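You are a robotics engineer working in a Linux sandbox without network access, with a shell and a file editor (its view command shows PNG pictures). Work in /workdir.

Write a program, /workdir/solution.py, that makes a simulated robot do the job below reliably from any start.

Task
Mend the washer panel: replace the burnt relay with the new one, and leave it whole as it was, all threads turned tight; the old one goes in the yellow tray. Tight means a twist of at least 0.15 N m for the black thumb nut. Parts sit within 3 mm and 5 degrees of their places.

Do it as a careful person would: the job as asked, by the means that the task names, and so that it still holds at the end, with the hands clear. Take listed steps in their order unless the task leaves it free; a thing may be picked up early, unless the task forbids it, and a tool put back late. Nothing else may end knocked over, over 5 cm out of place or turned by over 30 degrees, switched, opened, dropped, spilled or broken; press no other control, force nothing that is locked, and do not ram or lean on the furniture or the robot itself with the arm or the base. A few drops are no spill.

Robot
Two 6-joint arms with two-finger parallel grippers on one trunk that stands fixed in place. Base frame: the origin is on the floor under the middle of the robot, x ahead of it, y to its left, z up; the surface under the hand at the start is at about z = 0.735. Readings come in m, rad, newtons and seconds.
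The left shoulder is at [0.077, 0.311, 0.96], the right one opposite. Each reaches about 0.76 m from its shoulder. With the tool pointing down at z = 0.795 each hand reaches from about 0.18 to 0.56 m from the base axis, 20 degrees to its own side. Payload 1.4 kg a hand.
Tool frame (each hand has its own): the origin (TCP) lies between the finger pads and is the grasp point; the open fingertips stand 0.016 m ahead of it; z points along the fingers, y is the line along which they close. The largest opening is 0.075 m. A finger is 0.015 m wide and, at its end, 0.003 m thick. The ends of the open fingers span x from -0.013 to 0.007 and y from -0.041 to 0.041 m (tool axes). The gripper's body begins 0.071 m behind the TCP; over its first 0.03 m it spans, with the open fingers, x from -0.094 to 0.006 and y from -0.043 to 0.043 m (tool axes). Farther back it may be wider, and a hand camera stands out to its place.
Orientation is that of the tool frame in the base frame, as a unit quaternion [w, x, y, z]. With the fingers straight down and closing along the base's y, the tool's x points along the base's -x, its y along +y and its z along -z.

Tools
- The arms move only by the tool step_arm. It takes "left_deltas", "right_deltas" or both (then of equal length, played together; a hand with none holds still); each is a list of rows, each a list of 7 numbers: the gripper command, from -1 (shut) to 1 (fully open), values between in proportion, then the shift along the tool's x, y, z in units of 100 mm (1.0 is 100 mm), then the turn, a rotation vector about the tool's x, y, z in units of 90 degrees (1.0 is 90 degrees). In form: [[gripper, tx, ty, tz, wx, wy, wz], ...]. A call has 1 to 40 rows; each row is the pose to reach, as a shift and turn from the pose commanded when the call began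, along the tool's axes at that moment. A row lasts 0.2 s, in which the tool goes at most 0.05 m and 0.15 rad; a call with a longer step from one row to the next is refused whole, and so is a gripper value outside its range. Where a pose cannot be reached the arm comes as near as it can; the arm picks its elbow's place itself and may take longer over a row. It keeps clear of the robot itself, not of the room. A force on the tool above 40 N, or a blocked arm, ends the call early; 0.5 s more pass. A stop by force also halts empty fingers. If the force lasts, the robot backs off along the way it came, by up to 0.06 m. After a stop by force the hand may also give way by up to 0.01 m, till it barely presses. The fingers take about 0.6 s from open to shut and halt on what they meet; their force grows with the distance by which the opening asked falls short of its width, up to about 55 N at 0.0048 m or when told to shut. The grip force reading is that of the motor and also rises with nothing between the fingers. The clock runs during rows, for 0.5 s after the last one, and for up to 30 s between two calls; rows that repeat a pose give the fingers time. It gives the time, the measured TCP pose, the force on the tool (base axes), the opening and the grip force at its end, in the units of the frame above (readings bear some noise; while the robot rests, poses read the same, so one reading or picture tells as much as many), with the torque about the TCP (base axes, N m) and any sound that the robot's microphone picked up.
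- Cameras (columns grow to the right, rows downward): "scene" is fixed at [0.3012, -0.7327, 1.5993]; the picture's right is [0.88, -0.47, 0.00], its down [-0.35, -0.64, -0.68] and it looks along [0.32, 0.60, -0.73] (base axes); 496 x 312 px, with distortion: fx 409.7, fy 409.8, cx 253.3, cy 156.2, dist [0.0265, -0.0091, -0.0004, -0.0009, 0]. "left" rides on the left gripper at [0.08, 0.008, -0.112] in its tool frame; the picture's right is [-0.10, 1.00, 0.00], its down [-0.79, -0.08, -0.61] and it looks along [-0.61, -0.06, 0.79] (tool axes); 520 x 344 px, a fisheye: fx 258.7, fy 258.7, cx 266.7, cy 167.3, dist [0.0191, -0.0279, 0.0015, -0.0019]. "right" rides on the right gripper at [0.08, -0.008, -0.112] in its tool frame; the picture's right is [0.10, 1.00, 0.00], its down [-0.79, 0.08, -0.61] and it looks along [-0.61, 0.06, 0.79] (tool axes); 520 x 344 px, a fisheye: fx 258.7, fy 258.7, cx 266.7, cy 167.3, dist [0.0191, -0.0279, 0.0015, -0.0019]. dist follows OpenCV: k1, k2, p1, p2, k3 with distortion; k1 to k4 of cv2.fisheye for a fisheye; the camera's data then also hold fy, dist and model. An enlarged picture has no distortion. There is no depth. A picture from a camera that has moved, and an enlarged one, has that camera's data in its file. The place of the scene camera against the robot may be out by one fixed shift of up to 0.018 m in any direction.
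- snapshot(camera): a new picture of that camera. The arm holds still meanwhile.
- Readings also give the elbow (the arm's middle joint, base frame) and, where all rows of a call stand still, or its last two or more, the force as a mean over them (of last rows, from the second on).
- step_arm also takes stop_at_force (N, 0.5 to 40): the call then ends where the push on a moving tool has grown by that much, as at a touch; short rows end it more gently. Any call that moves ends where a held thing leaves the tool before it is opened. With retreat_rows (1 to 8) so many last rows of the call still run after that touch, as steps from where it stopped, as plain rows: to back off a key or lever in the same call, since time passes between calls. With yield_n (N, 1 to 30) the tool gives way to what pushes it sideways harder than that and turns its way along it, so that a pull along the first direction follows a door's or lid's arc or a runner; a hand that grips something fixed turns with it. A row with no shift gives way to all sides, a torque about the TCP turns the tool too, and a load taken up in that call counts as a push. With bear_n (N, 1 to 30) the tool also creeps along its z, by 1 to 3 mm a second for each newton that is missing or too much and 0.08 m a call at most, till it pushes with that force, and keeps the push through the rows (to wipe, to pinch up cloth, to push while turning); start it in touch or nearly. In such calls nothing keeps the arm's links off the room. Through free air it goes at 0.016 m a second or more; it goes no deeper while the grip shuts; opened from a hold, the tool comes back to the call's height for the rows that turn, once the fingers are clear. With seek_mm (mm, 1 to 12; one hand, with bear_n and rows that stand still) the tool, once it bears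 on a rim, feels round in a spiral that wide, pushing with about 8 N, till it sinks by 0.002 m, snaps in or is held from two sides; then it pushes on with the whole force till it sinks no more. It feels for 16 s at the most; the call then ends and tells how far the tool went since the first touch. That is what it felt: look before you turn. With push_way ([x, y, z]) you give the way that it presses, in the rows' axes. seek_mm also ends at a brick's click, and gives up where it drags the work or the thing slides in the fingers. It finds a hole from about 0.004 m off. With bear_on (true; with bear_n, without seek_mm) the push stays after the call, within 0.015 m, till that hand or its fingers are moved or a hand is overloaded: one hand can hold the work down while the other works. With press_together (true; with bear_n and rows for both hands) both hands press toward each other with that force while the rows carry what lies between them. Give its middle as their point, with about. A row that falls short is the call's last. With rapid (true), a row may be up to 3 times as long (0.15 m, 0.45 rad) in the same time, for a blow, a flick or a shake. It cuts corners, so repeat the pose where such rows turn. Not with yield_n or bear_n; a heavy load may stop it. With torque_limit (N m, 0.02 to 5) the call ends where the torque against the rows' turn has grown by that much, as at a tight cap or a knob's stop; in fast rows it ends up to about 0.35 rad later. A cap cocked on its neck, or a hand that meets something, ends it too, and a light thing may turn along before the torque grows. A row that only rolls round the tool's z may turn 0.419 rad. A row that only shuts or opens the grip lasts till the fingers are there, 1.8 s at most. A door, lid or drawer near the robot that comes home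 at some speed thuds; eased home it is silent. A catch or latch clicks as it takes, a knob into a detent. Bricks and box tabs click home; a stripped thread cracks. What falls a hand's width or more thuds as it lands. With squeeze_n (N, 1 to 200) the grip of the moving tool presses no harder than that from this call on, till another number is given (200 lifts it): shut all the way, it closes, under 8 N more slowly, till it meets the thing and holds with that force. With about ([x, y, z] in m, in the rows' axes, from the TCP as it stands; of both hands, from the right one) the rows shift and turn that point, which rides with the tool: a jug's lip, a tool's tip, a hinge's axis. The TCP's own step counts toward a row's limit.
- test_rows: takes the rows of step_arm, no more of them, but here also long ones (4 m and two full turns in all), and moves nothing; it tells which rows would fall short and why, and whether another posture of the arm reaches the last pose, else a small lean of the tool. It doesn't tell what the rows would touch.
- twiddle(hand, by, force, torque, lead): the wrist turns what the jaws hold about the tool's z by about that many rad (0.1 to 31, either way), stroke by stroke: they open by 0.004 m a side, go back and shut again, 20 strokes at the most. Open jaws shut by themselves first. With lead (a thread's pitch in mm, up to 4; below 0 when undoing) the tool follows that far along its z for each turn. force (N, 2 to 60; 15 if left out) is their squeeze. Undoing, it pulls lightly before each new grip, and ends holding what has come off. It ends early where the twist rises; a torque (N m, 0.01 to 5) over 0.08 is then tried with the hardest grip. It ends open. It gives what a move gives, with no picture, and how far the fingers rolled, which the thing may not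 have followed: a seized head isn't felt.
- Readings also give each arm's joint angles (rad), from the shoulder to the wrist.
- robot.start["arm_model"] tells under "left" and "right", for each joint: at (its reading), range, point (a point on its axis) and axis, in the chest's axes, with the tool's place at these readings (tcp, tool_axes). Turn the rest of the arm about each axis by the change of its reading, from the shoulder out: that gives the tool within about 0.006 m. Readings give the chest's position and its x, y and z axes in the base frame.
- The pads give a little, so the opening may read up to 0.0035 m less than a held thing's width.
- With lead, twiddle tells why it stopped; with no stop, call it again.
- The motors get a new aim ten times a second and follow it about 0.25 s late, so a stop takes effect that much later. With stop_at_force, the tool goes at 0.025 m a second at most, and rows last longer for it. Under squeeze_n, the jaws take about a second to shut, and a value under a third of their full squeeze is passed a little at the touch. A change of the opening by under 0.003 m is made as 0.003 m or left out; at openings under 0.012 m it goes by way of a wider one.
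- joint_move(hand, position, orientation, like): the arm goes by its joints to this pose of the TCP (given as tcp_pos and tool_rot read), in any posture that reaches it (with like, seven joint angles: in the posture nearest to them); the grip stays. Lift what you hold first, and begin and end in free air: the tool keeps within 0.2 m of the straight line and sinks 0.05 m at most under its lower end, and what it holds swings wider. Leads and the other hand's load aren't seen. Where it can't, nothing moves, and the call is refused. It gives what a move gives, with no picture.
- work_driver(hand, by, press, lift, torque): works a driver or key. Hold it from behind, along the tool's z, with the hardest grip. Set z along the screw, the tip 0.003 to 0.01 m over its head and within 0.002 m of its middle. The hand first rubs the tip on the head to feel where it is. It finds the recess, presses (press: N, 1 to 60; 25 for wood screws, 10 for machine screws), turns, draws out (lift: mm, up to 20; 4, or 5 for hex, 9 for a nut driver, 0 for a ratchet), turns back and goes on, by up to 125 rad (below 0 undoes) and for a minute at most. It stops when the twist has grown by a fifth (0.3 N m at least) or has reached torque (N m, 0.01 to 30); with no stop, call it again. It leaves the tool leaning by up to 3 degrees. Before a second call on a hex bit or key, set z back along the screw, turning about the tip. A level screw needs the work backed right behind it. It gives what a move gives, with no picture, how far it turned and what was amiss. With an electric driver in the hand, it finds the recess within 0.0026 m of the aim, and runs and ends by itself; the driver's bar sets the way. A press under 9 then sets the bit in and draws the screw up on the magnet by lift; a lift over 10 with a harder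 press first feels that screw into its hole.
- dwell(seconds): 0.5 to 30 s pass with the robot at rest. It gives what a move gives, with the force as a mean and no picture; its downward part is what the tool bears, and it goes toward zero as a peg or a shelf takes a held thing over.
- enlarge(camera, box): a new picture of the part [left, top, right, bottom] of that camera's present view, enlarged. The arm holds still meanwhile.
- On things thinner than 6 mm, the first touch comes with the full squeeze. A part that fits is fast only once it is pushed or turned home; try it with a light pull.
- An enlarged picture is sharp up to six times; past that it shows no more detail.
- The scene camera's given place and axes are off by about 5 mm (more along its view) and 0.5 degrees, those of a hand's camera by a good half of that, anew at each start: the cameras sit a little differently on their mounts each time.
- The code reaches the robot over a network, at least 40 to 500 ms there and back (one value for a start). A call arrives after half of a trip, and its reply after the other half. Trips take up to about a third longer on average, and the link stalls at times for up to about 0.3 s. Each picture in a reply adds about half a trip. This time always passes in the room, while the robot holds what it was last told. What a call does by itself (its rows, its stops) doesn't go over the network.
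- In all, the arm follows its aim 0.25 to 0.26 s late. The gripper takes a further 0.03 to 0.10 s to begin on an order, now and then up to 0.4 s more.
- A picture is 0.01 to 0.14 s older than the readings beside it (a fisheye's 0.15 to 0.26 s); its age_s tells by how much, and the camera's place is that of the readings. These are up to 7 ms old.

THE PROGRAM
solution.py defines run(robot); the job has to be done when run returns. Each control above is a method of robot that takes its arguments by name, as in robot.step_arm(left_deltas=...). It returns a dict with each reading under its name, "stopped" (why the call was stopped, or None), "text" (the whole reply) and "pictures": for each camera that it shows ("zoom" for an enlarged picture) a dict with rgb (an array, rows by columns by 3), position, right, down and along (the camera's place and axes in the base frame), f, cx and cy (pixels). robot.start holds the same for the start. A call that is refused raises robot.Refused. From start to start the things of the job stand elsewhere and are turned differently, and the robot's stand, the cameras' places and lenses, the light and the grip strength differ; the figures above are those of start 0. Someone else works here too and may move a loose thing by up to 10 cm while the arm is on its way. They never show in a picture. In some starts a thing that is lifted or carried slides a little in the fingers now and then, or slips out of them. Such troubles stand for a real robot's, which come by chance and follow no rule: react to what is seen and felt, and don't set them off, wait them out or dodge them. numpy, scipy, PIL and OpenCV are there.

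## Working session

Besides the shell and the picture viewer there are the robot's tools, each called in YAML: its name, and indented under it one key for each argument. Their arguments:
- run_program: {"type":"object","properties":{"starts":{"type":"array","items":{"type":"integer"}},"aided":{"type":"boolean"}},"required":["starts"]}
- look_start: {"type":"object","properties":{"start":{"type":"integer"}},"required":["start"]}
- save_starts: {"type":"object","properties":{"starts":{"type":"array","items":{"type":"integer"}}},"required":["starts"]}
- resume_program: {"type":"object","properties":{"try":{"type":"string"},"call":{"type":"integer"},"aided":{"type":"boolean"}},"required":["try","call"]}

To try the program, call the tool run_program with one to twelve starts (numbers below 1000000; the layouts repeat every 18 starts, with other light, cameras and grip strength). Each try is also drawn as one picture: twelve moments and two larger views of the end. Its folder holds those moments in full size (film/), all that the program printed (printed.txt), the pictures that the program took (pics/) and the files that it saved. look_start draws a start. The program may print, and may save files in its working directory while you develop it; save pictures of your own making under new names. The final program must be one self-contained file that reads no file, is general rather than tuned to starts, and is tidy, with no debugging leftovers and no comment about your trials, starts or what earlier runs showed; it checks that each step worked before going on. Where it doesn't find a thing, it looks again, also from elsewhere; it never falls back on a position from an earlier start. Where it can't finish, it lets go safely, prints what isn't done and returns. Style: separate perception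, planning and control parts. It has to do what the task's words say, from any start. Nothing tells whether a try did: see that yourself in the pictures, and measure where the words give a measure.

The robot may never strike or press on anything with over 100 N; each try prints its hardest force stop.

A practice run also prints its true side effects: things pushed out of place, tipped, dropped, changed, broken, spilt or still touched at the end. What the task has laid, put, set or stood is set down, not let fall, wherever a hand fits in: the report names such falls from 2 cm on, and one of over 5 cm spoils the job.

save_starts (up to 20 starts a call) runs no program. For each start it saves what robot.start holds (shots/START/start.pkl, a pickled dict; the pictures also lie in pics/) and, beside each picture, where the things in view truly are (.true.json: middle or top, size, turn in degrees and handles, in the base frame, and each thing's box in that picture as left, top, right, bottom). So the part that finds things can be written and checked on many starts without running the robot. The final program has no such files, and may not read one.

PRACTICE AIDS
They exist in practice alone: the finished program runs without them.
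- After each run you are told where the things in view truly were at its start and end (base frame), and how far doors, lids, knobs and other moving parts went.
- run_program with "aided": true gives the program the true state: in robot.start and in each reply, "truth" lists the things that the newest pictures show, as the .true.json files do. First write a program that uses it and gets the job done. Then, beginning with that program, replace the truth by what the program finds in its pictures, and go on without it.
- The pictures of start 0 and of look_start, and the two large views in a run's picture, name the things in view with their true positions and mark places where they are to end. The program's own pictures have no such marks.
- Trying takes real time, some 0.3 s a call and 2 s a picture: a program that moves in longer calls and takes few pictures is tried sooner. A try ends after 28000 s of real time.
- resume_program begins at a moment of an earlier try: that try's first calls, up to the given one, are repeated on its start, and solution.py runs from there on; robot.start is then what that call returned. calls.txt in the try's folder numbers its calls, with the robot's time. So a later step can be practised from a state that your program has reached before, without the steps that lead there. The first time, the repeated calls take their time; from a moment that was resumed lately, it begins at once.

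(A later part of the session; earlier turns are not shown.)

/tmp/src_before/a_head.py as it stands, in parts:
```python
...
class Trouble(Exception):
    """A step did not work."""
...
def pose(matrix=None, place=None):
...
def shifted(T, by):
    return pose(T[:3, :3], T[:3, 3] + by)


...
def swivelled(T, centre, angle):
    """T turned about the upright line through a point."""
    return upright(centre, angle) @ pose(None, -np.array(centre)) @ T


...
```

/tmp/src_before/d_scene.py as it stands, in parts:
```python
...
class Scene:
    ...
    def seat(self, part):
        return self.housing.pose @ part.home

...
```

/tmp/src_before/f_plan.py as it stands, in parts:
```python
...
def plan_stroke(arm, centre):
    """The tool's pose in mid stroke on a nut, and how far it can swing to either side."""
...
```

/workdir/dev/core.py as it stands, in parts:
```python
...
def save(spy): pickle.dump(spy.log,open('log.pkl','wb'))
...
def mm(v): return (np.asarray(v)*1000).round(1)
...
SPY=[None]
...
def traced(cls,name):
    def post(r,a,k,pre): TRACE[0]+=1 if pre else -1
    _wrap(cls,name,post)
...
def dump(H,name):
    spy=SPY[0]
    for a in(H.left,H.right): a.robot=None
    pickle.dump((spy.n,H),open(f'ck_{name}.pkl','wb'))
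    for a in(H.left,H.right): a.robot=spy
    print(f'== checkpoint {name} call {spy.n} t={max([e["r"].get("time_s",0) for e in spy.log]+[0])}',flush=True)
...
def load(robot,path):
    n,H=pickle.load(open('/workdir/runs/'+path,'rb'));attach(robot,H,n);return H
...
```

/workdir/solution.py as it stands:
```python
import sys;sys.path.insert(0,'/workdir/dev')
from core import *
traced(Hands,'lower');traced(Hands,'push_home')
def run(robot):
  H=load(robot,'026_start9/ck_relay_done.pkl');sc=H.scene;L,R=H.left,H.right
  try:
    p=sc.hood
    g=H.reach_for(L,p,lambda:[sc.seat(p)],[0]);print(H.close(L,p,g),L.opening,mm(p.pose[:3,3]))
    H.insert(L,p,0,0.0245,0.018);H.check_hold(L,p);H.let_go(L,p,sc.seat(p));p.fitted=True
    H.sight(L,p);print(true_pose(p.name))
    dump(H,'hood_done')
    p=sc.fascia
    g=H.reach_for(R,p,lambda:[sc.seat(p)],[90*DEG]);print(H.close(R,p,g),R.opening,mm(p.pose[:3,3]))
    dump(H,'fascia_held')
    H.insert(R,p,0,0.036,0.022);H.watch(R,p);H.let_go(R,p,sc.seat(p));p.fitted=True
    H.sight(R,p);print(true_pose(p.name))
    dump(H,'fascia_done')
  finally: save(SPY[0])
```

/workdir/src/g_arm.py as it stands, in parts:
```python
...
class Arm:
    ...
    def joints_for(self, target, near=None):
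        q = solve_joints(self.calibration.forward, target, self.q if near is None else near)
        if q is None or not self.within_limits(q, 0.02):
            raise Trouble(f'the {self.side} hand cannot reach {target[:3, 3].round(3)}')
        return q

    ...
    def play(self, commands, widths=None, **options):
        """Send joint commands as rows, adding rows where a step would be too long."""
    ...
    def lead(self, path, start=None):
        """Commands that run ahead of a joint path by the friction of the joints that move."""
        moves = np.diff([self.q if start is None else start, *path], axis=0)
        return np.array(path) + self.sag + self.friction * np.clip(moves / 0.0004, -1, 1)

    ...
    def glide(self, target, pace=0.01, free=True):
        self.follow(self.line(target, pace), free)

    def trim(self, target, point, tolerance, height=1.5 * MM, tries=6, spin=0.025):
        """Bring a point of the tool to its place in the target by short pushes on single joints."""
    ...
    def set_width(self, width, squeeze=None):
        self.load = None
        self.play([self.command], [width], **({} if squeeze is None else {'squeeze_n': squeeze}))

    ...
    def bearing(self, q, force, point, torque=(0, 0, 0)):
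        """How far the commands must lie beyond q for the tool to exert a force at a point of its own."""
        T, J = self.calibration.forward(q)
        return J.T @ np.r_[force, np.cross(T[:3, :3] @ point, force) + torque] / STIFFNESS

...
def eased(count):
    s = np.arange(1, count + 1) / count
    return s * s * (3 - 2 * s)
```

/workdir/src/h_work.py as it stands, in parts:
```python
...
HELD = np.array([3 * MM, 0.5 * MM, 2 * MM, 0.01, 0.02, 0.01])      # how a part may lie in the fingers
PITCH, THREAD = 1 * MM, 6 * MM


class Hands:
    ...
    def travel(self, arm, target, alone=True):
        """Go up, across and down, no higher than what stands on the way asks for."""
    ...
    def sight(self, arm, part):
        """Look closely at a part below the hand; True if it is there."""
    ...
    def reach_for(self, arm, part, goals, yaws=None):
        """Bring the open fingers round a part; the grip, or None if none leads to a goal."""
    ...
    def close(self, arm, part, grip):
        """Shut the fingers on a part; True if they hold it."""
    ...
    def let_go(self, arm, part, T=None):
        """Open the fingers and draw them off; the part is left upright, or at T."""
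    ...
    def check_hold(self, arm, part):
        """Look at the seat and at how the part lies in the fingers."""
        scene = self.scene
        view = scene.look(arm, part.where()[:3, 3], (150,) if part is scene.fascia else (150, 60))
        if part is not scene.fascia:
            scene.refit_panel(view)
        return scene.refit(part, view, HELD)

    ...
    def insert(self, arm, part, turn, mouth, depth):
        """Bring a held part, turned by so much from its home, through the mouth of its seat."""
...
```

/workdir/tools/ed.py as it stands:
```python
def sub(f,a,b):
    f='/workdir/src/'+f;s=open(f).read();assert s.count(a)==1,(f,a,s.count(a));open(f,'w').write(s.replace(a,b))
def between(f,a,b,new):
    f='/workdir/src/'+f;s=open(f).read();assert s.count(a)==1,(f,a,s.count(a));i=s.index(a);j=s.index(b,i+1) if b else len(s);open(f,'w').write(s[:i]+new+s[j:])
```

resume_program:
  try: "026_start9"
  call: 461
  aided: true

```text
start 9: the program ran to its end; ended at 1126 s after 47 calls; force stops 0; side effects: none; picture: runs/027_start9/film.png
truly, at the start (base frame, m): white fascia middle [0.48, -0.015, 0.768], turned -90.0 degrees; new relay middle [0.43, 0.197, 0.752], turned -21.0 degrees; black thumb nut middle [0.48, 0.107, 0.787], turned -90.0 degrees; black thumb nut middle [0.48, -0.137, 0.787], turned -90.0 degrees; programme knob middle [0.48, -0.081, 0.789], turned -90.0 degrees; scrap top [0.48, -0.27, 0.748], turned -90.0 degrees; yellow tray middle [0.48, -0.27, 0.755], turned -90.0 degrees; control panel housing middle [0.48, -0.015, 0.768], turned -90.0 degrees; panel kit board middle [0.48, -0.015, 0.743], turned -90.0 degrees; blue t-shirt middle [0.526, 0.467, 0.781], its own corners (two of the hem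, then the upper outer ends) [[0.569, 0.565, 0.737], [0.55, 0.533, 0.736], [0.486, 0.564, 0.766], [0.5, 0.563, 0.739]], the middle of its top edge [0.505, 0.408, 0.814], 12% lying open; yellow towel middle [0.509, -0.487, 0.759], its own corners [[0.527, -0.403, 0.738], [0.583, -0.493, 0.74], [0.541, -0.637, 0.748], [0.532, -0.422, 0.775]], 24% lying open
truly, at the end (base frame, m): amber splash hood middle [0.481, 0.067, 0.763], turned -90.0 degrees; white fascia middle [0.481, -0.015, 0.768], turned -90.0 degrees; new relay middle [0.481, 0.067, 0.763], turned -90.0 degrees; black thumb nut middle [0.345, 0.127, 0.742], turned 122.0 degrees; black thumb nut middle [0.348, -0.188, 0.742], turned 97.0 degrees; programme knob middle [0.418, -0.05, 0.753], turned -91.0 degrees; burnt relay middle [0.355, 0.01, 0.743], turned -90.0 degrees; scrap top [0.48, -0.27, 0.748], turned -90.0 degrees; control panel housing middle [0.481, -0.015, 0.768], turned -90.0 degrees; panel kit board middle [0.48, -0.015, 0.743], turned -90.0 degrees; yellow tray middle [0.48, -0.27, 0.755], turned -90.0 degrees; blue t-shirt middle [0.526, 0.467, 0.781], its own corners (two of the hem, then the upper outer ends) [[0.569, 0.565, 0.737], [0.55, 0.533, 0.736], [0.486, 0.564, 0.766], [0.5, 0.563, 0.739]], the middle of its top edge [0.505, 0.408, 0.814], 12% lying open; control panel leaflet middle [0.764, -0.275, 0.868], turned -87.0 degrees
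 -> [-0.8 -0.7  0.3] [ 1.  3. -3.]
True 0.0328 [ 3.9 -0.  26. ]
  [470] look l n=849 s=0.94 [-0.8 -0.4 -0.2  0.3 -1.2 -2. ]
     refit hood n=483 s=1.00 [ 0.6 -0.2  0.8 -2.8 -3.3  1. ] at [-0.3 80.6 46.6]
  [473] look l n=850 s=0.93 [ 0.2 -0.2 -0.2 -1.1 -3.5 -2.9]
     refit hood n=445 s=1.00 [-0.4  0.   0.3  0.6 -2.2 -2.6] at [ 0.2 81.8 28. ]
     trim True 1 [ 1.2 -0.6  0. ] -> [ 0.2 -0.4 -0.3] [-1.  6.  7.]
      [475] l F [-2.4  0.5  3.4] lag [ 1. 29. -4.  2.  2. -0.] o 0.0328 ([-0.5, 82.6, 24.0], ([0.0, 83.0, 26.0], 0.0, 1))
      [476] l F [ 2.6 -1.5  4.7] lag [-2. 24. 23. -2. -2.  6.] o 0.0328 ([0.2, 82.0, 15.8], ([1.0, 82.0, 18.0], 0.0, 1))
  [478] look l n=653 s=0.88 [ 0.1  0.2  0.7 -3.  -0.6 -2. ]
     refit hood n=417 s=1.00 [-0.2  0.   0.3  1.3  0.6 -2.1] at [ 0.1 82.1 16.7]
  [483] look l n=884 s=0.89 [-0.3  0.4 -0.9  0.5 -0.7 -0.3]
[([1.0, 82.0, 16.0], 0.0, 0)]
== checkpoint hood_done call 483 t=1070.9
  [486] look r n=36 s=0.97 LOST
     spot fascia True (array([-228.9,   50.3,   -0.1]), 0) true ([-228.0, 48.0, 0.0], 0.0, 0)
  [488] look r n=22 s=1.00 LOST
     spot fascia True (array([-229. ,   50.6,    0.1]), 0) true ([-228.0, 48.0, 0.0], 0.0, 0)
     trim True 3 [1.8 3.2 1.8] -> [0.5 1.  0.5] [-0. -2.  2.]
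True 0.0578 [ 0.9 -0.  23.5]
== checkpoint fascia_held call 493 t=1097.6
  [495] look r n=3 s=1.00 LOST
     refit fascia n=247 s=0.85 [ 0.   0.2  0.5  6.3  4.3 -1. ] at [-3.4  0.  64. ]
  [497] look l n=234 s=0.89 [-0.8  0.8 -0.3  0.5  0.2 -0.7]
     refit fascia n=153 s=0.78 [-0.7 -2.6 -0.5  0.2  0.4 -0. ] at [-4.4 -2.8 63.2]
  [499] look l n=197 s=0.92 [-0.1 -0.1  0.  -0.1 -0.6  0.1]
     refit fascia n=199 s=0.93 [ 0.2  0.7  0.8 -1.7  0.7  0.3] at [-0.9 -1.  37.9]
     trim True 1 [1.8 1.5 0.6] -> [-0.3 -0.2 -0.1] [ 2. -2. -2.]
      [501] r F [-4.9 -3.2  2.1] lag [ 0. 19. -2. -1.  1. -1.] o 0.0578 ([-0.9, -0.8, 32.0], ([0.0, 0.0, 32.0], 0.0, 1))
      [502] r F [ 7.7  5.  -1.7] lag [  0. -29.  20. -17.   0.   8.] o 0.0578 ([0.2, -0.6, 24.0], ([1.0, -1.0, 23.0], 0.0, 0))
      [503] r F [1.5 1.6 4.7] lag [  1.  21.  20. -23.  -9. -15.] o 0.0578 ([-0.2, -0.2, 20.8], ([1.0, 0.0, 21.0], 0.0, 0))
  [504] look l n=181 s=0.91 [-0.1  0.2 -0.  -4.1 -1.  -0.8]
     refit fascia n=191 s=0.97 [ 0.1 -0.5  1.  -3.2  0.1 -0.5] at [-0.1 -0.7 21.8]
  [508] look r n=182 s=0.94 [-0.1 -1.8 -0.9 -0.8  0.1  3.7]
     refit housing n=7 s=0.37 [0. 0. 0. 0. 0. 0.] at [ 0.5 -0.3  0. ]
[([1.0, 0.0, 21.0], 0.0, 0)]
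== checkpoint fascia_done call 508 t=1125.4
```

```bash
cd /workdir; head -8 runs/027_start9/printed.txt; cat runs/019_start9/solution.py; cut -c1-220 runs/019_start9/printed.txt | head -70
```

```text
  [463] look l n=183 s=0.97 [ 0.1  0.6  0.2 -1.7 -1.9  2.4]
     spot hood True (array([-127.1,   83.5,   -0.6]), 0) true ([-127.0, 84.0, -0.0], 0.0, 0)
     trim True 1 [ 0.8 -1.3  0.5] -> [-0.8 -0.7  0.3] [ 1.  3. -3.]
True 0.0328 [ 3.9 -0.  26. ]
  [470] look l n=849 s=0.94 [-0.8 -0.4 -0.2  0.3 -1.2 -2. ]
     refit hood n=483 s=1.00 [ 0.6 -0.2  0.8 -2.8 -3.3  1. ] at [-0.3 80.6 46.6]
  [473] look l n=850 s=0.93 [ 0.2 -0.2 -0.2 -1.1 -3.5 -2.9]
     refit hood n=445 s=1.00 [-0.4  0.   0.3  0.6 -2.2 -2.6] at [ 0.2 81.8 28. ]
import sys;sys.path.insert(0,'/workdir/dev')
from core import *
def run(robot):
  spy,arms,sc=restore(robot,'/workdir/runs/018_start9/ck_n17.pkl')
  try:
    a=arms['right'];b=arms['left'];base=a.calibration.base;t=time.time()
    def lift_nut(a,N,P,nut):
        ra=radial(a,N);T0=aimed(N,ra,15*DEG,ra)
        a.glide(T0);a.trim(T0,TIP,0.001);a.set_width(0,40,1);print('grip',a.opening,mm(carry(a.tool,TIP)))
        a.glide(shifted(T0,[0,0,0.03]));nut.pose=None;sc.look(a);print(tr(spy.log[-1]['r'],'black thumb nut',base))
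        a.picture(carry(a.mount,TIP),45)
        T=aimed([*P,N[2]-0.051],ra,15*DEG,ra)
        a.glide(shifted(T,[0,0,0.08]),0.02);a.glide(shifted(T,[0,0,0.02]),0.02);put_down(a,T);a.set_width(0.045,rows=1);print('miss',mm(gap(T,a.tool)))
        a.glide(shifted(T,[0,0,0.02]));a.picture(carry(a.mount,TIP),75);print(tr(spy.log[-1]['r'],'black thumb nut',base))
        a.glide(shifted(T,[0,0,0.1]),0.02)
    lift_nut(a,np.array([0,-0.122,0.058]),[-0.13,-0.17],sc.nuts[1])
    N=np.array([0,0.122,0.052]);ra=radial(b,N);T0=aimed(N,ra,15*DEG,ra);S=75
    b.swing(b.joints_for(shifted(about(T0,N,-S*DEG),[0,0,0.04])));b.set_width(0.04,40,1);sc.look(b)
    b.glide(about(T0,N,-S*DEG));b.trim(about(T0,N,-S*DEG),TIP,0.001)
    ilc=np.zeros(6)
    for k in range(16):
        n=[9,12,15][min(2,k//5)];n=[14,11,9,8][k//4]
        z=min(6,k*S/180)*MM
        path=[b.q]
        for s in np.r_[0,eased(n)]: path.append(b.joints_for(about(T0,N,(2*s-1)*S*DEG,z),path[-1]))
        path=path[1:]
        go=b.lead(path[1:],path[0]);back=b.lead(path[-2::-1],path[-1])+np.linspace(0,1,n)[:,None]*ilc
        b.play([b.command,*go,go[-1],go[-1],*back],[0]*(n+2)+[0.04]*(n+1),rapid=True)
        ilc+=0.5*(path[0]-b.q)
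        print(k,n,mm(carry(b.tool,TIP)),mm(ilc).round(),tr(b.reply,'black thumb nut',base)[0],tr(b.reply,'white fascia',base),b.reply['time_s'],round(time.time()-t))
    N[2]=0.058;lift_nut(b,N,[-0.13,0.14],sc.nuts[0])
    b.swing(b.joints_for(aimed([-0.08,0.2,0.15],0,15*DEG,0)));sc.look(b)
    T=aimed([0,0,.028],90*DEG,15*DEG,90*DEG)
    a.set_width(0.075,rows=1);a.swing(a.joints_for(shifted(T,[0,0,0.07])));sc.look(a);a.glide(shifted(T,[0,0,0.025]));sc.look(a)
    for p in([0,-.122,.045],[0,-.066,.045]): a.picture(carry(a.mount@inverse(a.tool),p),30)
    a.glide(T);a.trim(T,TIP,0.0007);a.set_width(0,40,1);print('grip',a.opening)
    checkpoint(spy,'fascia',sc)
    sc.fascia.pose=None
    for h in(0.01,0.02,0.05):
        a.glide(shifted(T,[0,0,h]),0.004);print(h,mm(gap(a.tool,T)),tr(a.reply,'white fascia',base),tr(a.reply,'control panel housing',base))
        b.picture(carry(b.mount@inverse(b.tool),[0,0.05,0.04]),100);a.picture(carry(a.mount,TIP),150)
    checkpoint(spy,'lifted',sc)
  finally: save(spy)
grip 0.0232 [   0.2 -121.9   58. ]
   look right n=651 share=0.83 surprise [-0.5 -0.1  0.4  1.2  0.4 -3.4] [0.07 0.12 0.27 1.7  1.41 0.93]
[([0.0, 122.0, 52.0], -90.0, 0), ([0.0, -122.0, 85.0], 97.0, 0)]
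miss [  3.7   0.9   1.1   5.8 -15.8  -1.3]
[([0.0, 122.0, 52.0], -90.0, 0), ([-132.0, -173.0, 7.0], 97.0, 0)]
   look left n=563 share=0.81 surprise [ 0.7  0.3  0.2  9.  -1.8 -3.9] [0.08 0.16 0.16 1.85 1.17 0.66]
0 14 [ -0.9 123.2  49.9] [ -0.  -0.  -3.   4.  -4. -11.] ([0.0, 122.0, 52.0], 57.0, 0) [([1.0, 0.0, 33.0], -90.0, 0)] 490.1 53
1 14 [  0.2 122.2  52. ] [ -0.  -2.  -1.   4.  -5. -16.] ([0.0, 122.0, 53.0], -154.0, 0) [([0.0, 0.0, 33.0], -90.0, 0)] 497.9 62
2 14 [ -0.  121.9  53. ] [ -0.  -2.  -0.   2.  -5. -13.] ([0.0, 122.0, 53.0], -5.0, 0) [([0.0, 0.0, 33.0], -90.0, 0)] 505.9 70
3 14 [ -0.7 122.2  52.8] [  0.  -1.  -3.   5.  -5. -17.] ([0.0, 122.0, 54.0], 146.0, 0) [([0.0, 0.0, 33.0], -90.0, 0)] 513.7 79
4 11 [  1.2 121.6  54.2] [ -1.  -1.  -3.   8.  -6. -24.] ([0.0, 122.0, 54.0], -66.0, 0) [([0.0, 0.0, 33.0], -90.0, 0)] 520.1 86
5 11 [ -0.1 122.2  53.8] [  0.  -0.  -4.   9.  -6. -27.] ([0.0, 122.0, 54.0], 81.0, 0) [([0.0, 0.0, 33.0], -90.0, 0)] 526.7 92
6 11 [  0.5 121.2  54.1] [ -0.  -2.  -2.   9.  -5. -29.] ([0.0, 122.0, 55.0], -130.0, 0) [([0.0, 0.0, 33.0], -90.0, 0)] 533.1 99
7 11 [ -0.7 122.2  54.3] [ -0.  -1.  -4.  11.  -5. -29.] ([0.0, 122.0, 55.0], 19.0, 0) [([0.0, 0.0, 33.0], -90.0, 0)] 539.7 106
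8 9 [ -0.5 122.4  55.3] [ -0.   0.  -7.  14.  -6. -36.] ([0.0, 122.0, 56.0], 168.0, 0) [([0.0, 0.0, 33.0], -90.0, 0)] 545.9 112
9 9 [ -0.1 122.3  56.2] [ -0.   0.  -7.  12.  -6. -32.] ([0.0, 122.0, 56.0], -45.0, 0) [([0.0, 0.0, 33.0], -90.0, 0)] 552.1 119
10 9 [  0.8 122.6  56.2] [  1.   1.  -7.  14.  -8. -39.] ([0.0, 122.0, 56.0], 103.0, 0) [([0.0, 0.0, 33.0], -90.0, 0)] 558.2 126
11 9 [  1.2 121.2  56.7] [  1.  -2.  -4.  13.  -7. -42.] ([0.0, 122.0, 57.0], -108.0, 0) [([0.0, 0.0, 33.0], -90.0, 0)] 564.6 133
12 8 [  0.4 122.2  57.1] [  1.  -1.  -3.  14.  -8. -47.] ([0.0, 122.0, 57.0], 41.0, 0) [([0.0, 0.0, 33.0], -90.0, 0)] 571.4 141
13 8 [  0.3 122.2  57.4] [  1.  -1.  -4.  16.  -9. -51.] ([0.0, 122.0, 58.0], -171.0, 0) [([0.0, 0.0, 33.0], -90.0, 0)] 578.2 149
14 8 [  0.  122.   58.7] [  1.   1.  -5.  16.  -8. -52.] ([-1.0, 122.0, 58.0], -25.0, 0) [([0.0, 0.0, 33.0], -90.0, 0)] 585.0 157
15 8 [ -0.8 122.8  58.2] [  2.  -0.  -4.  11.  -8. -40.] ([0.0, 122.0, 58.0], 124.0, 0) [([0.0, 0.0, 33.0], -90.0, 0)] 591.9 164
grip 0.0238 [  1.9 121.8  57.4]
   look left n=658 share=0.78 surprise [ 0.8 -0.  -0.5 -8.9  9.7 -5.3] [0.07 0.11 0.24 1.54 1.33 0.79]
[([-4.0, 124.0, 85.0], 122.0, 1), ([-132.0, -173.0, 7.0], 97.0, 0)]
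miss [ 2.1 -2.1  1.1 -8.6 -8.4 -2. ]
[([-135.0, 142.0, 7.0], 122.0, 0), ([-132.0, -173.0, 7.0], 97.0, 0)]
   look left n=655 share=0.84 surprise [-1.2  0.   0.8 -4.6  5.3  4.5] [0.27 0.51 0.3  2.61 1.58 1.44]
   look right n=664 share=0.86 surprise [ 0.9 -1.8 -1.6  0.1 30.3 -5.3] [0.1  0.2  0.18 2.67 0.98 1.12]
   look right n=613 share=0.90 surprise [-0.8 -0.4 -0.3 -2.5 -1.6 -1. ] [0.06 0.09 0.1  2.95 1.37 0.91]
grip 0.0576
== checkpoint fascia at call 262
0.01 [-0.2 -0.2  5.8 -4.8  2.9 -0.6] [([-1.0, 0.0, 37.0], -90.0, 0)] [([0.0, 0.0, 33.0], -90.0, 0)]
0.02 [-0.  -0.1 13.8 -6.1  3.6  1.4] [([-1.0, -1.0, 44.0], -90.0, 0)] [([0.0, 0.0, 33.0], -90.0, 0)]
0.05 [ -3.4  -2.1  41.1 -18.1  20.    1.8] [([-4.0, -3.0, 71.0], -90.0, 2)] [([0.0, 0.0, 33.0], -90.0, 0)]
== checkpoint lifted at call 271
```

```bash
cd /workdir; cat >> src/h_work.py <<'E'

    # ---- turning nuts

    def straddle(self, arm, nut, way):
        """Bring the open fingers round a nut on its stud; the joint path of a stroke, and its angle."""
        def stroke():
            centre = self.scene.seat(nut)[:3, 3] + UP * nut.hold
            T, swing = plan_stroke(arm, centre)
            return [swivelled(T, centre, way * swing * (2 * s - 1)) for s in np.r_[0, eased(11)]], 2 * swing

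        arm.width = NUT_OPENING
        self.travel(arm, shifted(stroke()[0][0], UP * 0.03))
        self.sight(arm, nut)
        poses, angle = stroke()
        arm.glide(poses[0])
        arm.trim(poses[0], TIP, 1 * MM, tries=4)
        path = [arm.q]
        for T in poses:
            path.append(arm.joints_for(T, path[-1]))
        return np.array(path[1:]), angle

    @staticmethod
    def strokes(arm, path, squeeze):
        """Turn with shut fingers and go back with open ones, again and again; yields the twist that each turn ends on."""
        go, back, correction = arm.lead(path[1:], path[0]), arm.lead(path[-2::-1], path[-1]), np.zeros(6)
        while True:
            arm.play([arm.command, *go, go[-1]], [0] * (len(go) + 2), rapid=True, squeeze_n=squeeze)
            if not NUT_WIDTH - 0.005 < arm.opening < NUT_WIDTH + 0.003:
                raise Trouble('the nut is not between the fingers')
            twist = (go[-1] - arm.q)[5] * np.sign(path[-1, 5] - path[0, 5]) * STIFFNESS[5]
            arm.play([arm.q + arm.sag, *(back + np.outer(eased(len(back)), correction))],
                     [NUT_OPENING] * (len(back) + 1), rapid=True)
            correction += 0.5 * (path[0] - arm.q)
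            yield twist
E
python - <<'E'
import sys;sys.path.insert(0,'/workdir/tools')
from ed import *
sub('h_work.py',"PITCH, THREAD = 1 * MM, 6 * MM\n","PITCH, THREAD = 1 * MM, 6 * MM\nNUT_WIDTH, NUT_OPENING = 0.025, 0.042\n")
E
cat > solution.py <<'E'
import sys;sys.path.insert(0,'/workdir/dev')
from core import *
traced(Hands,'lower');traced(Hands,'push_home')
def tn(p): 
  for e in SPY[0].log[::-1]:
    if e['r'].get('truth'): return [(t['foot_top_z'][0],t['yaw'],t['tilt']) for t in e['r']['truth'] if t['name']=='black thumb nut' and abs(t['centre'][1]+.015-p.home[1,3])<.01 and t['centre'][0]>.45]
def run(robot):
  H=load(robot,'027_start9/ck_fascia_done.pkl');sc=H.scene;L,R=H.left,H.right
  try:
    p=sc.right_nut;a=R
    g=H.reach_for(a,p,lambda:[sc.seat(p)]);print(H.close(a,p,g),a.opening,mm(p.pose[:3,3]))
    H.insert(a,p,0,0.057,0.0525);H.check_hold(a,p);H.let_go(a,p,shifted(sc.seat(p),UP*THREAD));p.fitted=True
    dump(H,'nut_on')
    path,angle=H.straddle(a,p,-1);print(angle/DEG,a.friction)
    for k,t in enumerate(H.strokes(a,path,12)):
      e=SPY[0].log[-2]['r']
      print(k,SPY[0].n,round(t,3),tn(p),mm(a.tip),e['right_torque'],e['right_opening'],e['right_finger_force'],e['time_s'])
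      if k==12: dump(H,'k12')
      if k>=17: break
    dump(H,'seated')
    a.set_width(0,45);q=a.q
    for w in np.arange(0.1,2.5,0.1):
      c=q+a.sag+a.bearing(q,np.zeros(3),TIP,-UP*w);a.play([c,c]);print(round(w,2),'lag',mm(c-a.q),a.torque,tn(p),a.opening)
      if 'crack' in a.heard: break
  finally: save(SPY[0])
E
```

```text
(no output)
```

resume_program:
  try: "027_start9"
  call: 508
  aided: true

```text
start 9: the program ran to its end; ended at 1362 s after 94 calls; force stops 0; side effects: cp nut1 is still touched; picture: runs/028_start9/film.png
truly, at the start (base frame, m): white fascia middle [0.48, -0.015, 0.768], turned -90.0 degrees; new relay middle [0.43, 0.197, 0.752], turned -21.0 degrees; black thumb nut middle [0.48, 0.107, 0.787], turned -90.0 degrees; black thumb nut middle [0.48, -0.137, 0.787], turned -90.0 degrees; programme knob middle [0.48, -0.081, 0.789], turned -90.0 degrees; scrap top [0.48, -0.27, 0.748], turned -90.0 degrees; yellow tray middle [0.48, -0.27, 0.755], turned -90.0 degrees; control panel housing middle [0.48, -0.015, 0.768], turned -90.0 degrees; panel kit board middle [0.48, -0.015, 0.743], turned -90.0 degrees; blue t-shirt middle [0.526, 0.467, 0.781], its own corners (two of the hem, then the upper outer ends) [[0.569, 0.565, 0.737], [0.55, 0.533, 0.736], [0.486, 0.564, 0.766], [0.5, 0.563, 0.739]], the middle of its top edge [0.505, 0.408, 0.814], 12% lying open; yellow towel middle [0.509, -0.487, 0.759], its own corners [[0.527, -0.403, 0.738], [0.583, -0.493, 0.74], [0.541, -0.637, 0.748], [0.532, -0.422, 0.775]], 24% lying open
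truly, at the end (base frame, m): amber splash hood middle [0.481, 0.067, 0.764], turned -90.0 degrees; white fascia middle [0.48, -0.016, 0.769], turned -90.0 degrees; new relay middle [0.481, 0.067, 0.763], turned -90.0 degrees; black thumb nut middle [0.345, 0.127, 0.742], turned 122.0 degrees; black thumb nut middle [0.48, -0.137, 0.787], turned 75.0 degrees; programme knob middle [0.418, -0.05, 0.753], turned -91.0 degrees; burnt relay middle [0.355, 0.01, 0.743], turned -90.0 degrees; scrap top [0.48, -0.27, 0.748], turned -90.0 degrees; control panel housing middle [0.481, -0.015, 0.769], turned -90.0 degrees; yellow tray middle [0.48, -0.27, 0.755], turned -90.0 degrees; panel kit board middle [0.48, -0.015, 0.743], turned -90.0 degrees; blue t-shirt middle [0.526, 0.467, 0.781], its own corners (two of the hem, then the upper outer ends) [[0.569, 0.565, 0.737], [0.55, 0.533, 0.736], [0.486, 0.564, 0.766], [0.5, 0.563, 0.739]], the middle of its top edge [0.505, 0.408, 0.814], 12% lying open; control panel leaflet middle [0.764, -0.275, 0.868], turned -87.0 degrees; yellow towel middle [0.509, -0.487, 0.759], its own corners [[0.527, -0.403, 0.738], [0.583, -0.493, 0.74], [0.541, -0.637, 0.748], [0.532, -0.422, 0.775]], 24% lying open
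)] [   0.4 -120.7   51.7] [0.06, -0.03, 0.23] 0.0238 9.1 1305.2
15 573 0.337 [(0.78, 85.0, 0)] [   0.  -121.4   51.6] [0.09, -0.1, 0.21] 0.024 8.5 1313.0
16 575 0.337 [(0.78, 84.0, 0)] [  -0.1 -120.6   52.4] [0.02, -0.06, 0.21] 0.024 9.5 1320.8
17 577 0.317 [(0.78, 84.0, 0)] [   0.2 -120.5   52. ] [0.06, -0.06, 0.19] 0.0238 8.0 1328.6
== checkpoint seated call 577 t=1331.8
0.1 lag [-1.6 -2.2  1.7 -5.8  0.   7. ] [-0.02 -0.18  0.09] [(0.78, 84.0, 0)] 0.0232
0.2 lag [-2.4 -2.   1.8 -5.7  0.4 15.6] [ 0.   -0.12  0.12] [(0.78, 84.0, 0)] 0.0232
0.3 lag [-2.9 -2.3  2.  -5.4 -0.5 25.3] [ 0.   -0.09  0.17] [(0.78, 84.0, 0)] 0.0232
0.4 lag [-3.4 -2.4  1.9 -5.3  1.8 33. ] [-0.06 -0.16  0.21] [(0.78, 84.0, 0)] 0.0232
0.5 lag [-4.4 -2.2  2.  -5.2  2.3 40.6] [-0.12 -0.09  0.31] [(0.78, 84.0, 0)] 0.0232
0.6 lag [-6.3 -2.4  2.  -5.   1.1 45.3] [ 0.01 -0.14  0.38] [(0.78, 84.0, 0)] 0.0232
0.7 lag [-7.4 -2.3  2.3 -4.7  1.6 48. ] [-0.07 -0.08  0.36] [(0.78, 83.0, 0)] 0.0232
0.8 lag [-8.3 -2.2  2.1 -2.8  2.  50.6] [ 0.   -0.05  0.43] [(0.78, 83.0, 0)] 0.0232
0.9 lag [-9.3 -2.   2.2 -1.8  2.5 53.3] [ 0.   -0.03  0.44] [(0.78, 83.0, 0)] 0.0232
1.0 lag [-9.5 -2.1  2.1  0.3  5.1 51.9] [-0.06 -0.06  0.44] [(0.78, 82.0, 0)] 0.0232
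1.1 lag [-10.4  -2.1   2.7   0.9   5.5  54.7] [-0.09 -0.08  0.4 ] [(0.78, 82.0, 0)] 0.0232
1.2 lag [-12.2  -2.3   2.7   1.2   4.3  56.4] [ 0.01 -0.07  0.46] [(0.78, 81.0, 0)] 0.0232
1.3 lag [-13.1  -2.    2.6   2.9   4.7  58.9] [-0.03 -0.09  0.43] [(0.78, 81.0, 0)] 0.0232
1.4 lag [-13.8  -2.1   2.8   5.3   5.1  54.6] [-0.01 -0.12  0.44] [(0.78, 80.0, 1)] 0.0232
1.5 lag [-14.4  -1.9   2.8   6.3   6.2  57.3] [-0.11 -0.1   0.45] [(0.78, 80.0, 1)] 0.0232
1.6 lag [-14.3  -2.    2.4  10.1   8.3  52.9] [-0.07 -0.12  0.47] [(0.78, 79.0, 1)] 0.0232
1.7 lag [-14.6  -2.2   2.9  10.7   9.2  55.6] [-0.1  -0.07  0.43] [(0.78, 79.0, 1)] 0.0232
1.8 lag [-15.4  -2.    2.4  12.2   9.7  58.2] [-0.05 -0.14  0.49] [(0.78, 78.0, 1)] 0.0232
1.9 lag [-16.2  -1.7   2.7  13.4  10.1  56.9] [ 0.01 -0.08  0.46] [(0.78, 78.0, 1)] 0.0232
2.0 lag [-16.2  -1.5   2.6  15.3  11.9  56.5] [-0.02 -0.2   0.45] [(0.78, 77.0, 1)] 0.0232
2.1 lag [-17.3  -1.5   2.6  17.5  12.4  57.2] [-0.05 -0.11  0.46] [(0.78, 77.0, 1)] 0.0232
2.2 lag [-17.6  -1.4   2.3  19.2  13.1  57.8] [-0.11 -0.11  0.44] [(0.78, 76.0, 1)] 0.0232
2.3 lag [-17.9  -1.9   2.7  17.9  15.2  59.6] [-0.03 -0.17  0.49] [(0.78, 76.0, 1)] 0.0232
2.4 lag [-17.9  -1.9   2.9  20.2  16.1  58.2] [ 0.01 -0.16  0.47] [(0.78, 75.0, 1)] 0.0232
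```

```bash
cd /workdir; head -45 runs/028_start9/printed.txt
```

```text
  [511] look r n=73 s=0.99 LOST
     spot right nut True (array([-135.3, -172.8,    0.4]), 0) true ([-132.0, -173.0, 0.0], -173.0, 0)
     trim True 1 [1.6 1.1 1.2] -> [0.5 0.5 1.1] [-0. -2.  0.]
True 0.0236 [ 0.9  0.  21.9]
  [519] look r n=523 s=0.86 [ 0.8 -0.6  0.6  2.   0.5 -0.6]
     refit housing n=105 s=0.66 [ 0.2  0.6  0.  -0.  -0.   0.8] at [0.7 0.3 0. ]
     refit right nut n=133 s=0.97 [ 1.2  0.2 -0.2 -0.2 -4.3  0.1] at [   1.5 -122.2   70.7]
  [522] look r n=500 s=0.88 [ 0.  -0.2  0.1 -0.5  0.5  0.3]
     refit right nut n=126 s=0.91 [ 0.   0.  -0.   0.3 -6.5  0. ] at [   2.8 -121.5   62.4]
     trim False 4 [-0.6  0.6 -0.4] -> [ 0.5 -0.3 -0.6] [-12.   3.  -2.]
     trim True 1 [ 0.5 -0.3 -0.6] -> [-0.  -0.5 -0.7] [-12.   5.  -3.]
      [528] r F [-5.3 -1.5  1.7] lag [ 1. 16. -0. -2. -4. -1.] o 0.0236 ([-0.7, -122.3, 52.7], ([0.0, -122.0, 52.0], -174.0, 1))
      [529] r F [7.2 2.2 2.5] lag [  5. -13.  23. -31.  12.  14.] o 0.0236 ([0.5, -122.4, 52.1], ([1.0, -122.0, 51.0], -174.0, 0))
  [531] look r n=511 s=0.94 [-0.5  0.5  0.4  0.   2.1  0.4]
     refit right nut n=97 s=0.84 [-0.  -0.  -0.   1.4 -9.4  0.1] at [  -0.  -121.8   52.5]
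== checkpoint nut_on call 534 t=1174.8
  [537] look r n=623 s=0.93 [ 1.4 -0.9  0.1 -1.2  5.6 -0.8]
     trim True 3 [-1.2  0.5 -2. ] -> [-0.7  0.1  0.8] [-4.  2. -0.]
150.0 [0.0071 0.0219 0.0147 0.0129 0.0108 0.013 ]
0 543 0.229 [(0.786, -53.0, 0)] [   1.6 -121.1   52. ] [-0.02, 0.07, 0.14] 0.0244 12.4 1194.9
1 545 0.267 [(0.785, 158.0, 0)] [  -1.2 -120.9   51.7] [0.01, 0.05, 0.11] 0.0242 12.8 1202.9
2 547 0.207 [(0.785, 7.0, 0)] [  -0.1 -121.    51.3] [0.07, 0.05, 0.09] 0.0242 12.9 1210.7
3 549 0.208 [(0.784, -144.0, 0)] [   0.4 -121.4   52.9] [0.03, 0.01, 0.1] 0.0242 13.5 1218.4
4 551 0.248 [(0.784, 64.0, 0)] [  -1.7 -120.9   51.1] [0.07, 0.01, 0.1] 0.0242 12.9 1226.4
5 553 0.208 [(0.783, -88.0, 0)] [   0.2 -120.6   51.1] [0.1, 0.04, 0.1] 0.0242 13.3 1234.1
6 555 0.227 [(0.783, 120.0, 0)] [  -0.1 -121.1   52.2] [0.08, 0.07, 0.08] 0.024 13.5 1242.0
7 557 0.267 [(0.783, -32.0, 0)] [  -1.  -120.7   51.8] [0.05, 0.1, 0.14] 0.024 13.5 1249.8
8 559 0.268 [(0.782, 177.0, 0)] [   0.5 -120.2   51.2] [0.06, 0.09, 0.1] 0.0238 13.5 1257.6
9 561 0.198 [(0.782, 24.0, 0)] [  -0.8 -121.1   51.5] [0.08, -0.1, 0.09] 0.0238 13.2 1265.5
10 563 0.208 [(0.781, -127.0, 0)] [  -1.2 -121.    52.1] [0.04, 0.05, 0.09] 0.0238 15.1 1273.3
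11 565 0.227 [(0.781, 81.0, 0)] [   0.6 -121.    52.6] [0.06, -0.09, 0.09] 0.0236 13.6 1281.1
12 567 0.228 [(0.78, -70.0, 0)] [  -0.  -120.3   51.7] [0.05, 0.08, 0.12] 0.0236 13.4 1289.0
== checkpoint k12 call 567 t=1292.2
13 569 0.227 [(0.78, 139.0, 0)] [  -1.9 -120.8   51.5] [0.03, 0.09, 0.1] 0.0236 13.1 1297.0
14 571 0.318 [(0.78, 87.0, 0)] [   0.4 -120.7   51.7] [0.06, -0.03, 0.23] 0.0238 9.1 1305.2
15 573 0.337 [(0.78, 85.0, 0)] [   0.  -121.4   51.6] [0.09, -0.1, 0.21] 0.024 8.5 1313.0
16 575 0.337 [(0.78, 84.0, 0)] [  -0.1 -120.6   52.4] [0.02, -0.06, 0.21] 0.024 9.5 1320.8
17 577 0.317 [(0.78, 84.0, 0)] [   0.2 -120.5   52. ] [0.06, -0.06, 0.19] 0.0238 8.0 1328.6
== checkpoint seated call 577 t=1331.8
0.1 lag [-1.6 -2.2  1.7 -5.8  0.   7. ] [-0.02 -0.18  0.09] [(0.78, 84.0, 0)] 0.0232
0.2 lag [-2.4 -2.   1.8 -5.7  0.4 15.6] [ 0.   -0.12  0.12] [(0.78, 84.0, 0)] 0.0232
0.3 lag [-2.9 -2.3  2.  -5.4 -0.5 25.3] [ 0.   -0.09  0.17] [(0.78, 84.0, 0)] 0.0232
0.4 lag [-3.4 -2.4  1.9 -5.3  1.8 33. ] [-0.06 -0.16  0.21] [(0.78, 84.0, 0)] 0.0232
0.5 lag [-4.4 -2.2  2.  -5.2  2.3 40.6] [-0.12 -0.09  0.31] [(0.78, 84.0, 0)] 0.0232
0.6 lag [-6.3 -2.4  2.  -5.   1.1 45.3] [ 0.01 -0.14  0.38] [(0.78, 84.0, 0)] 0.0232
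```

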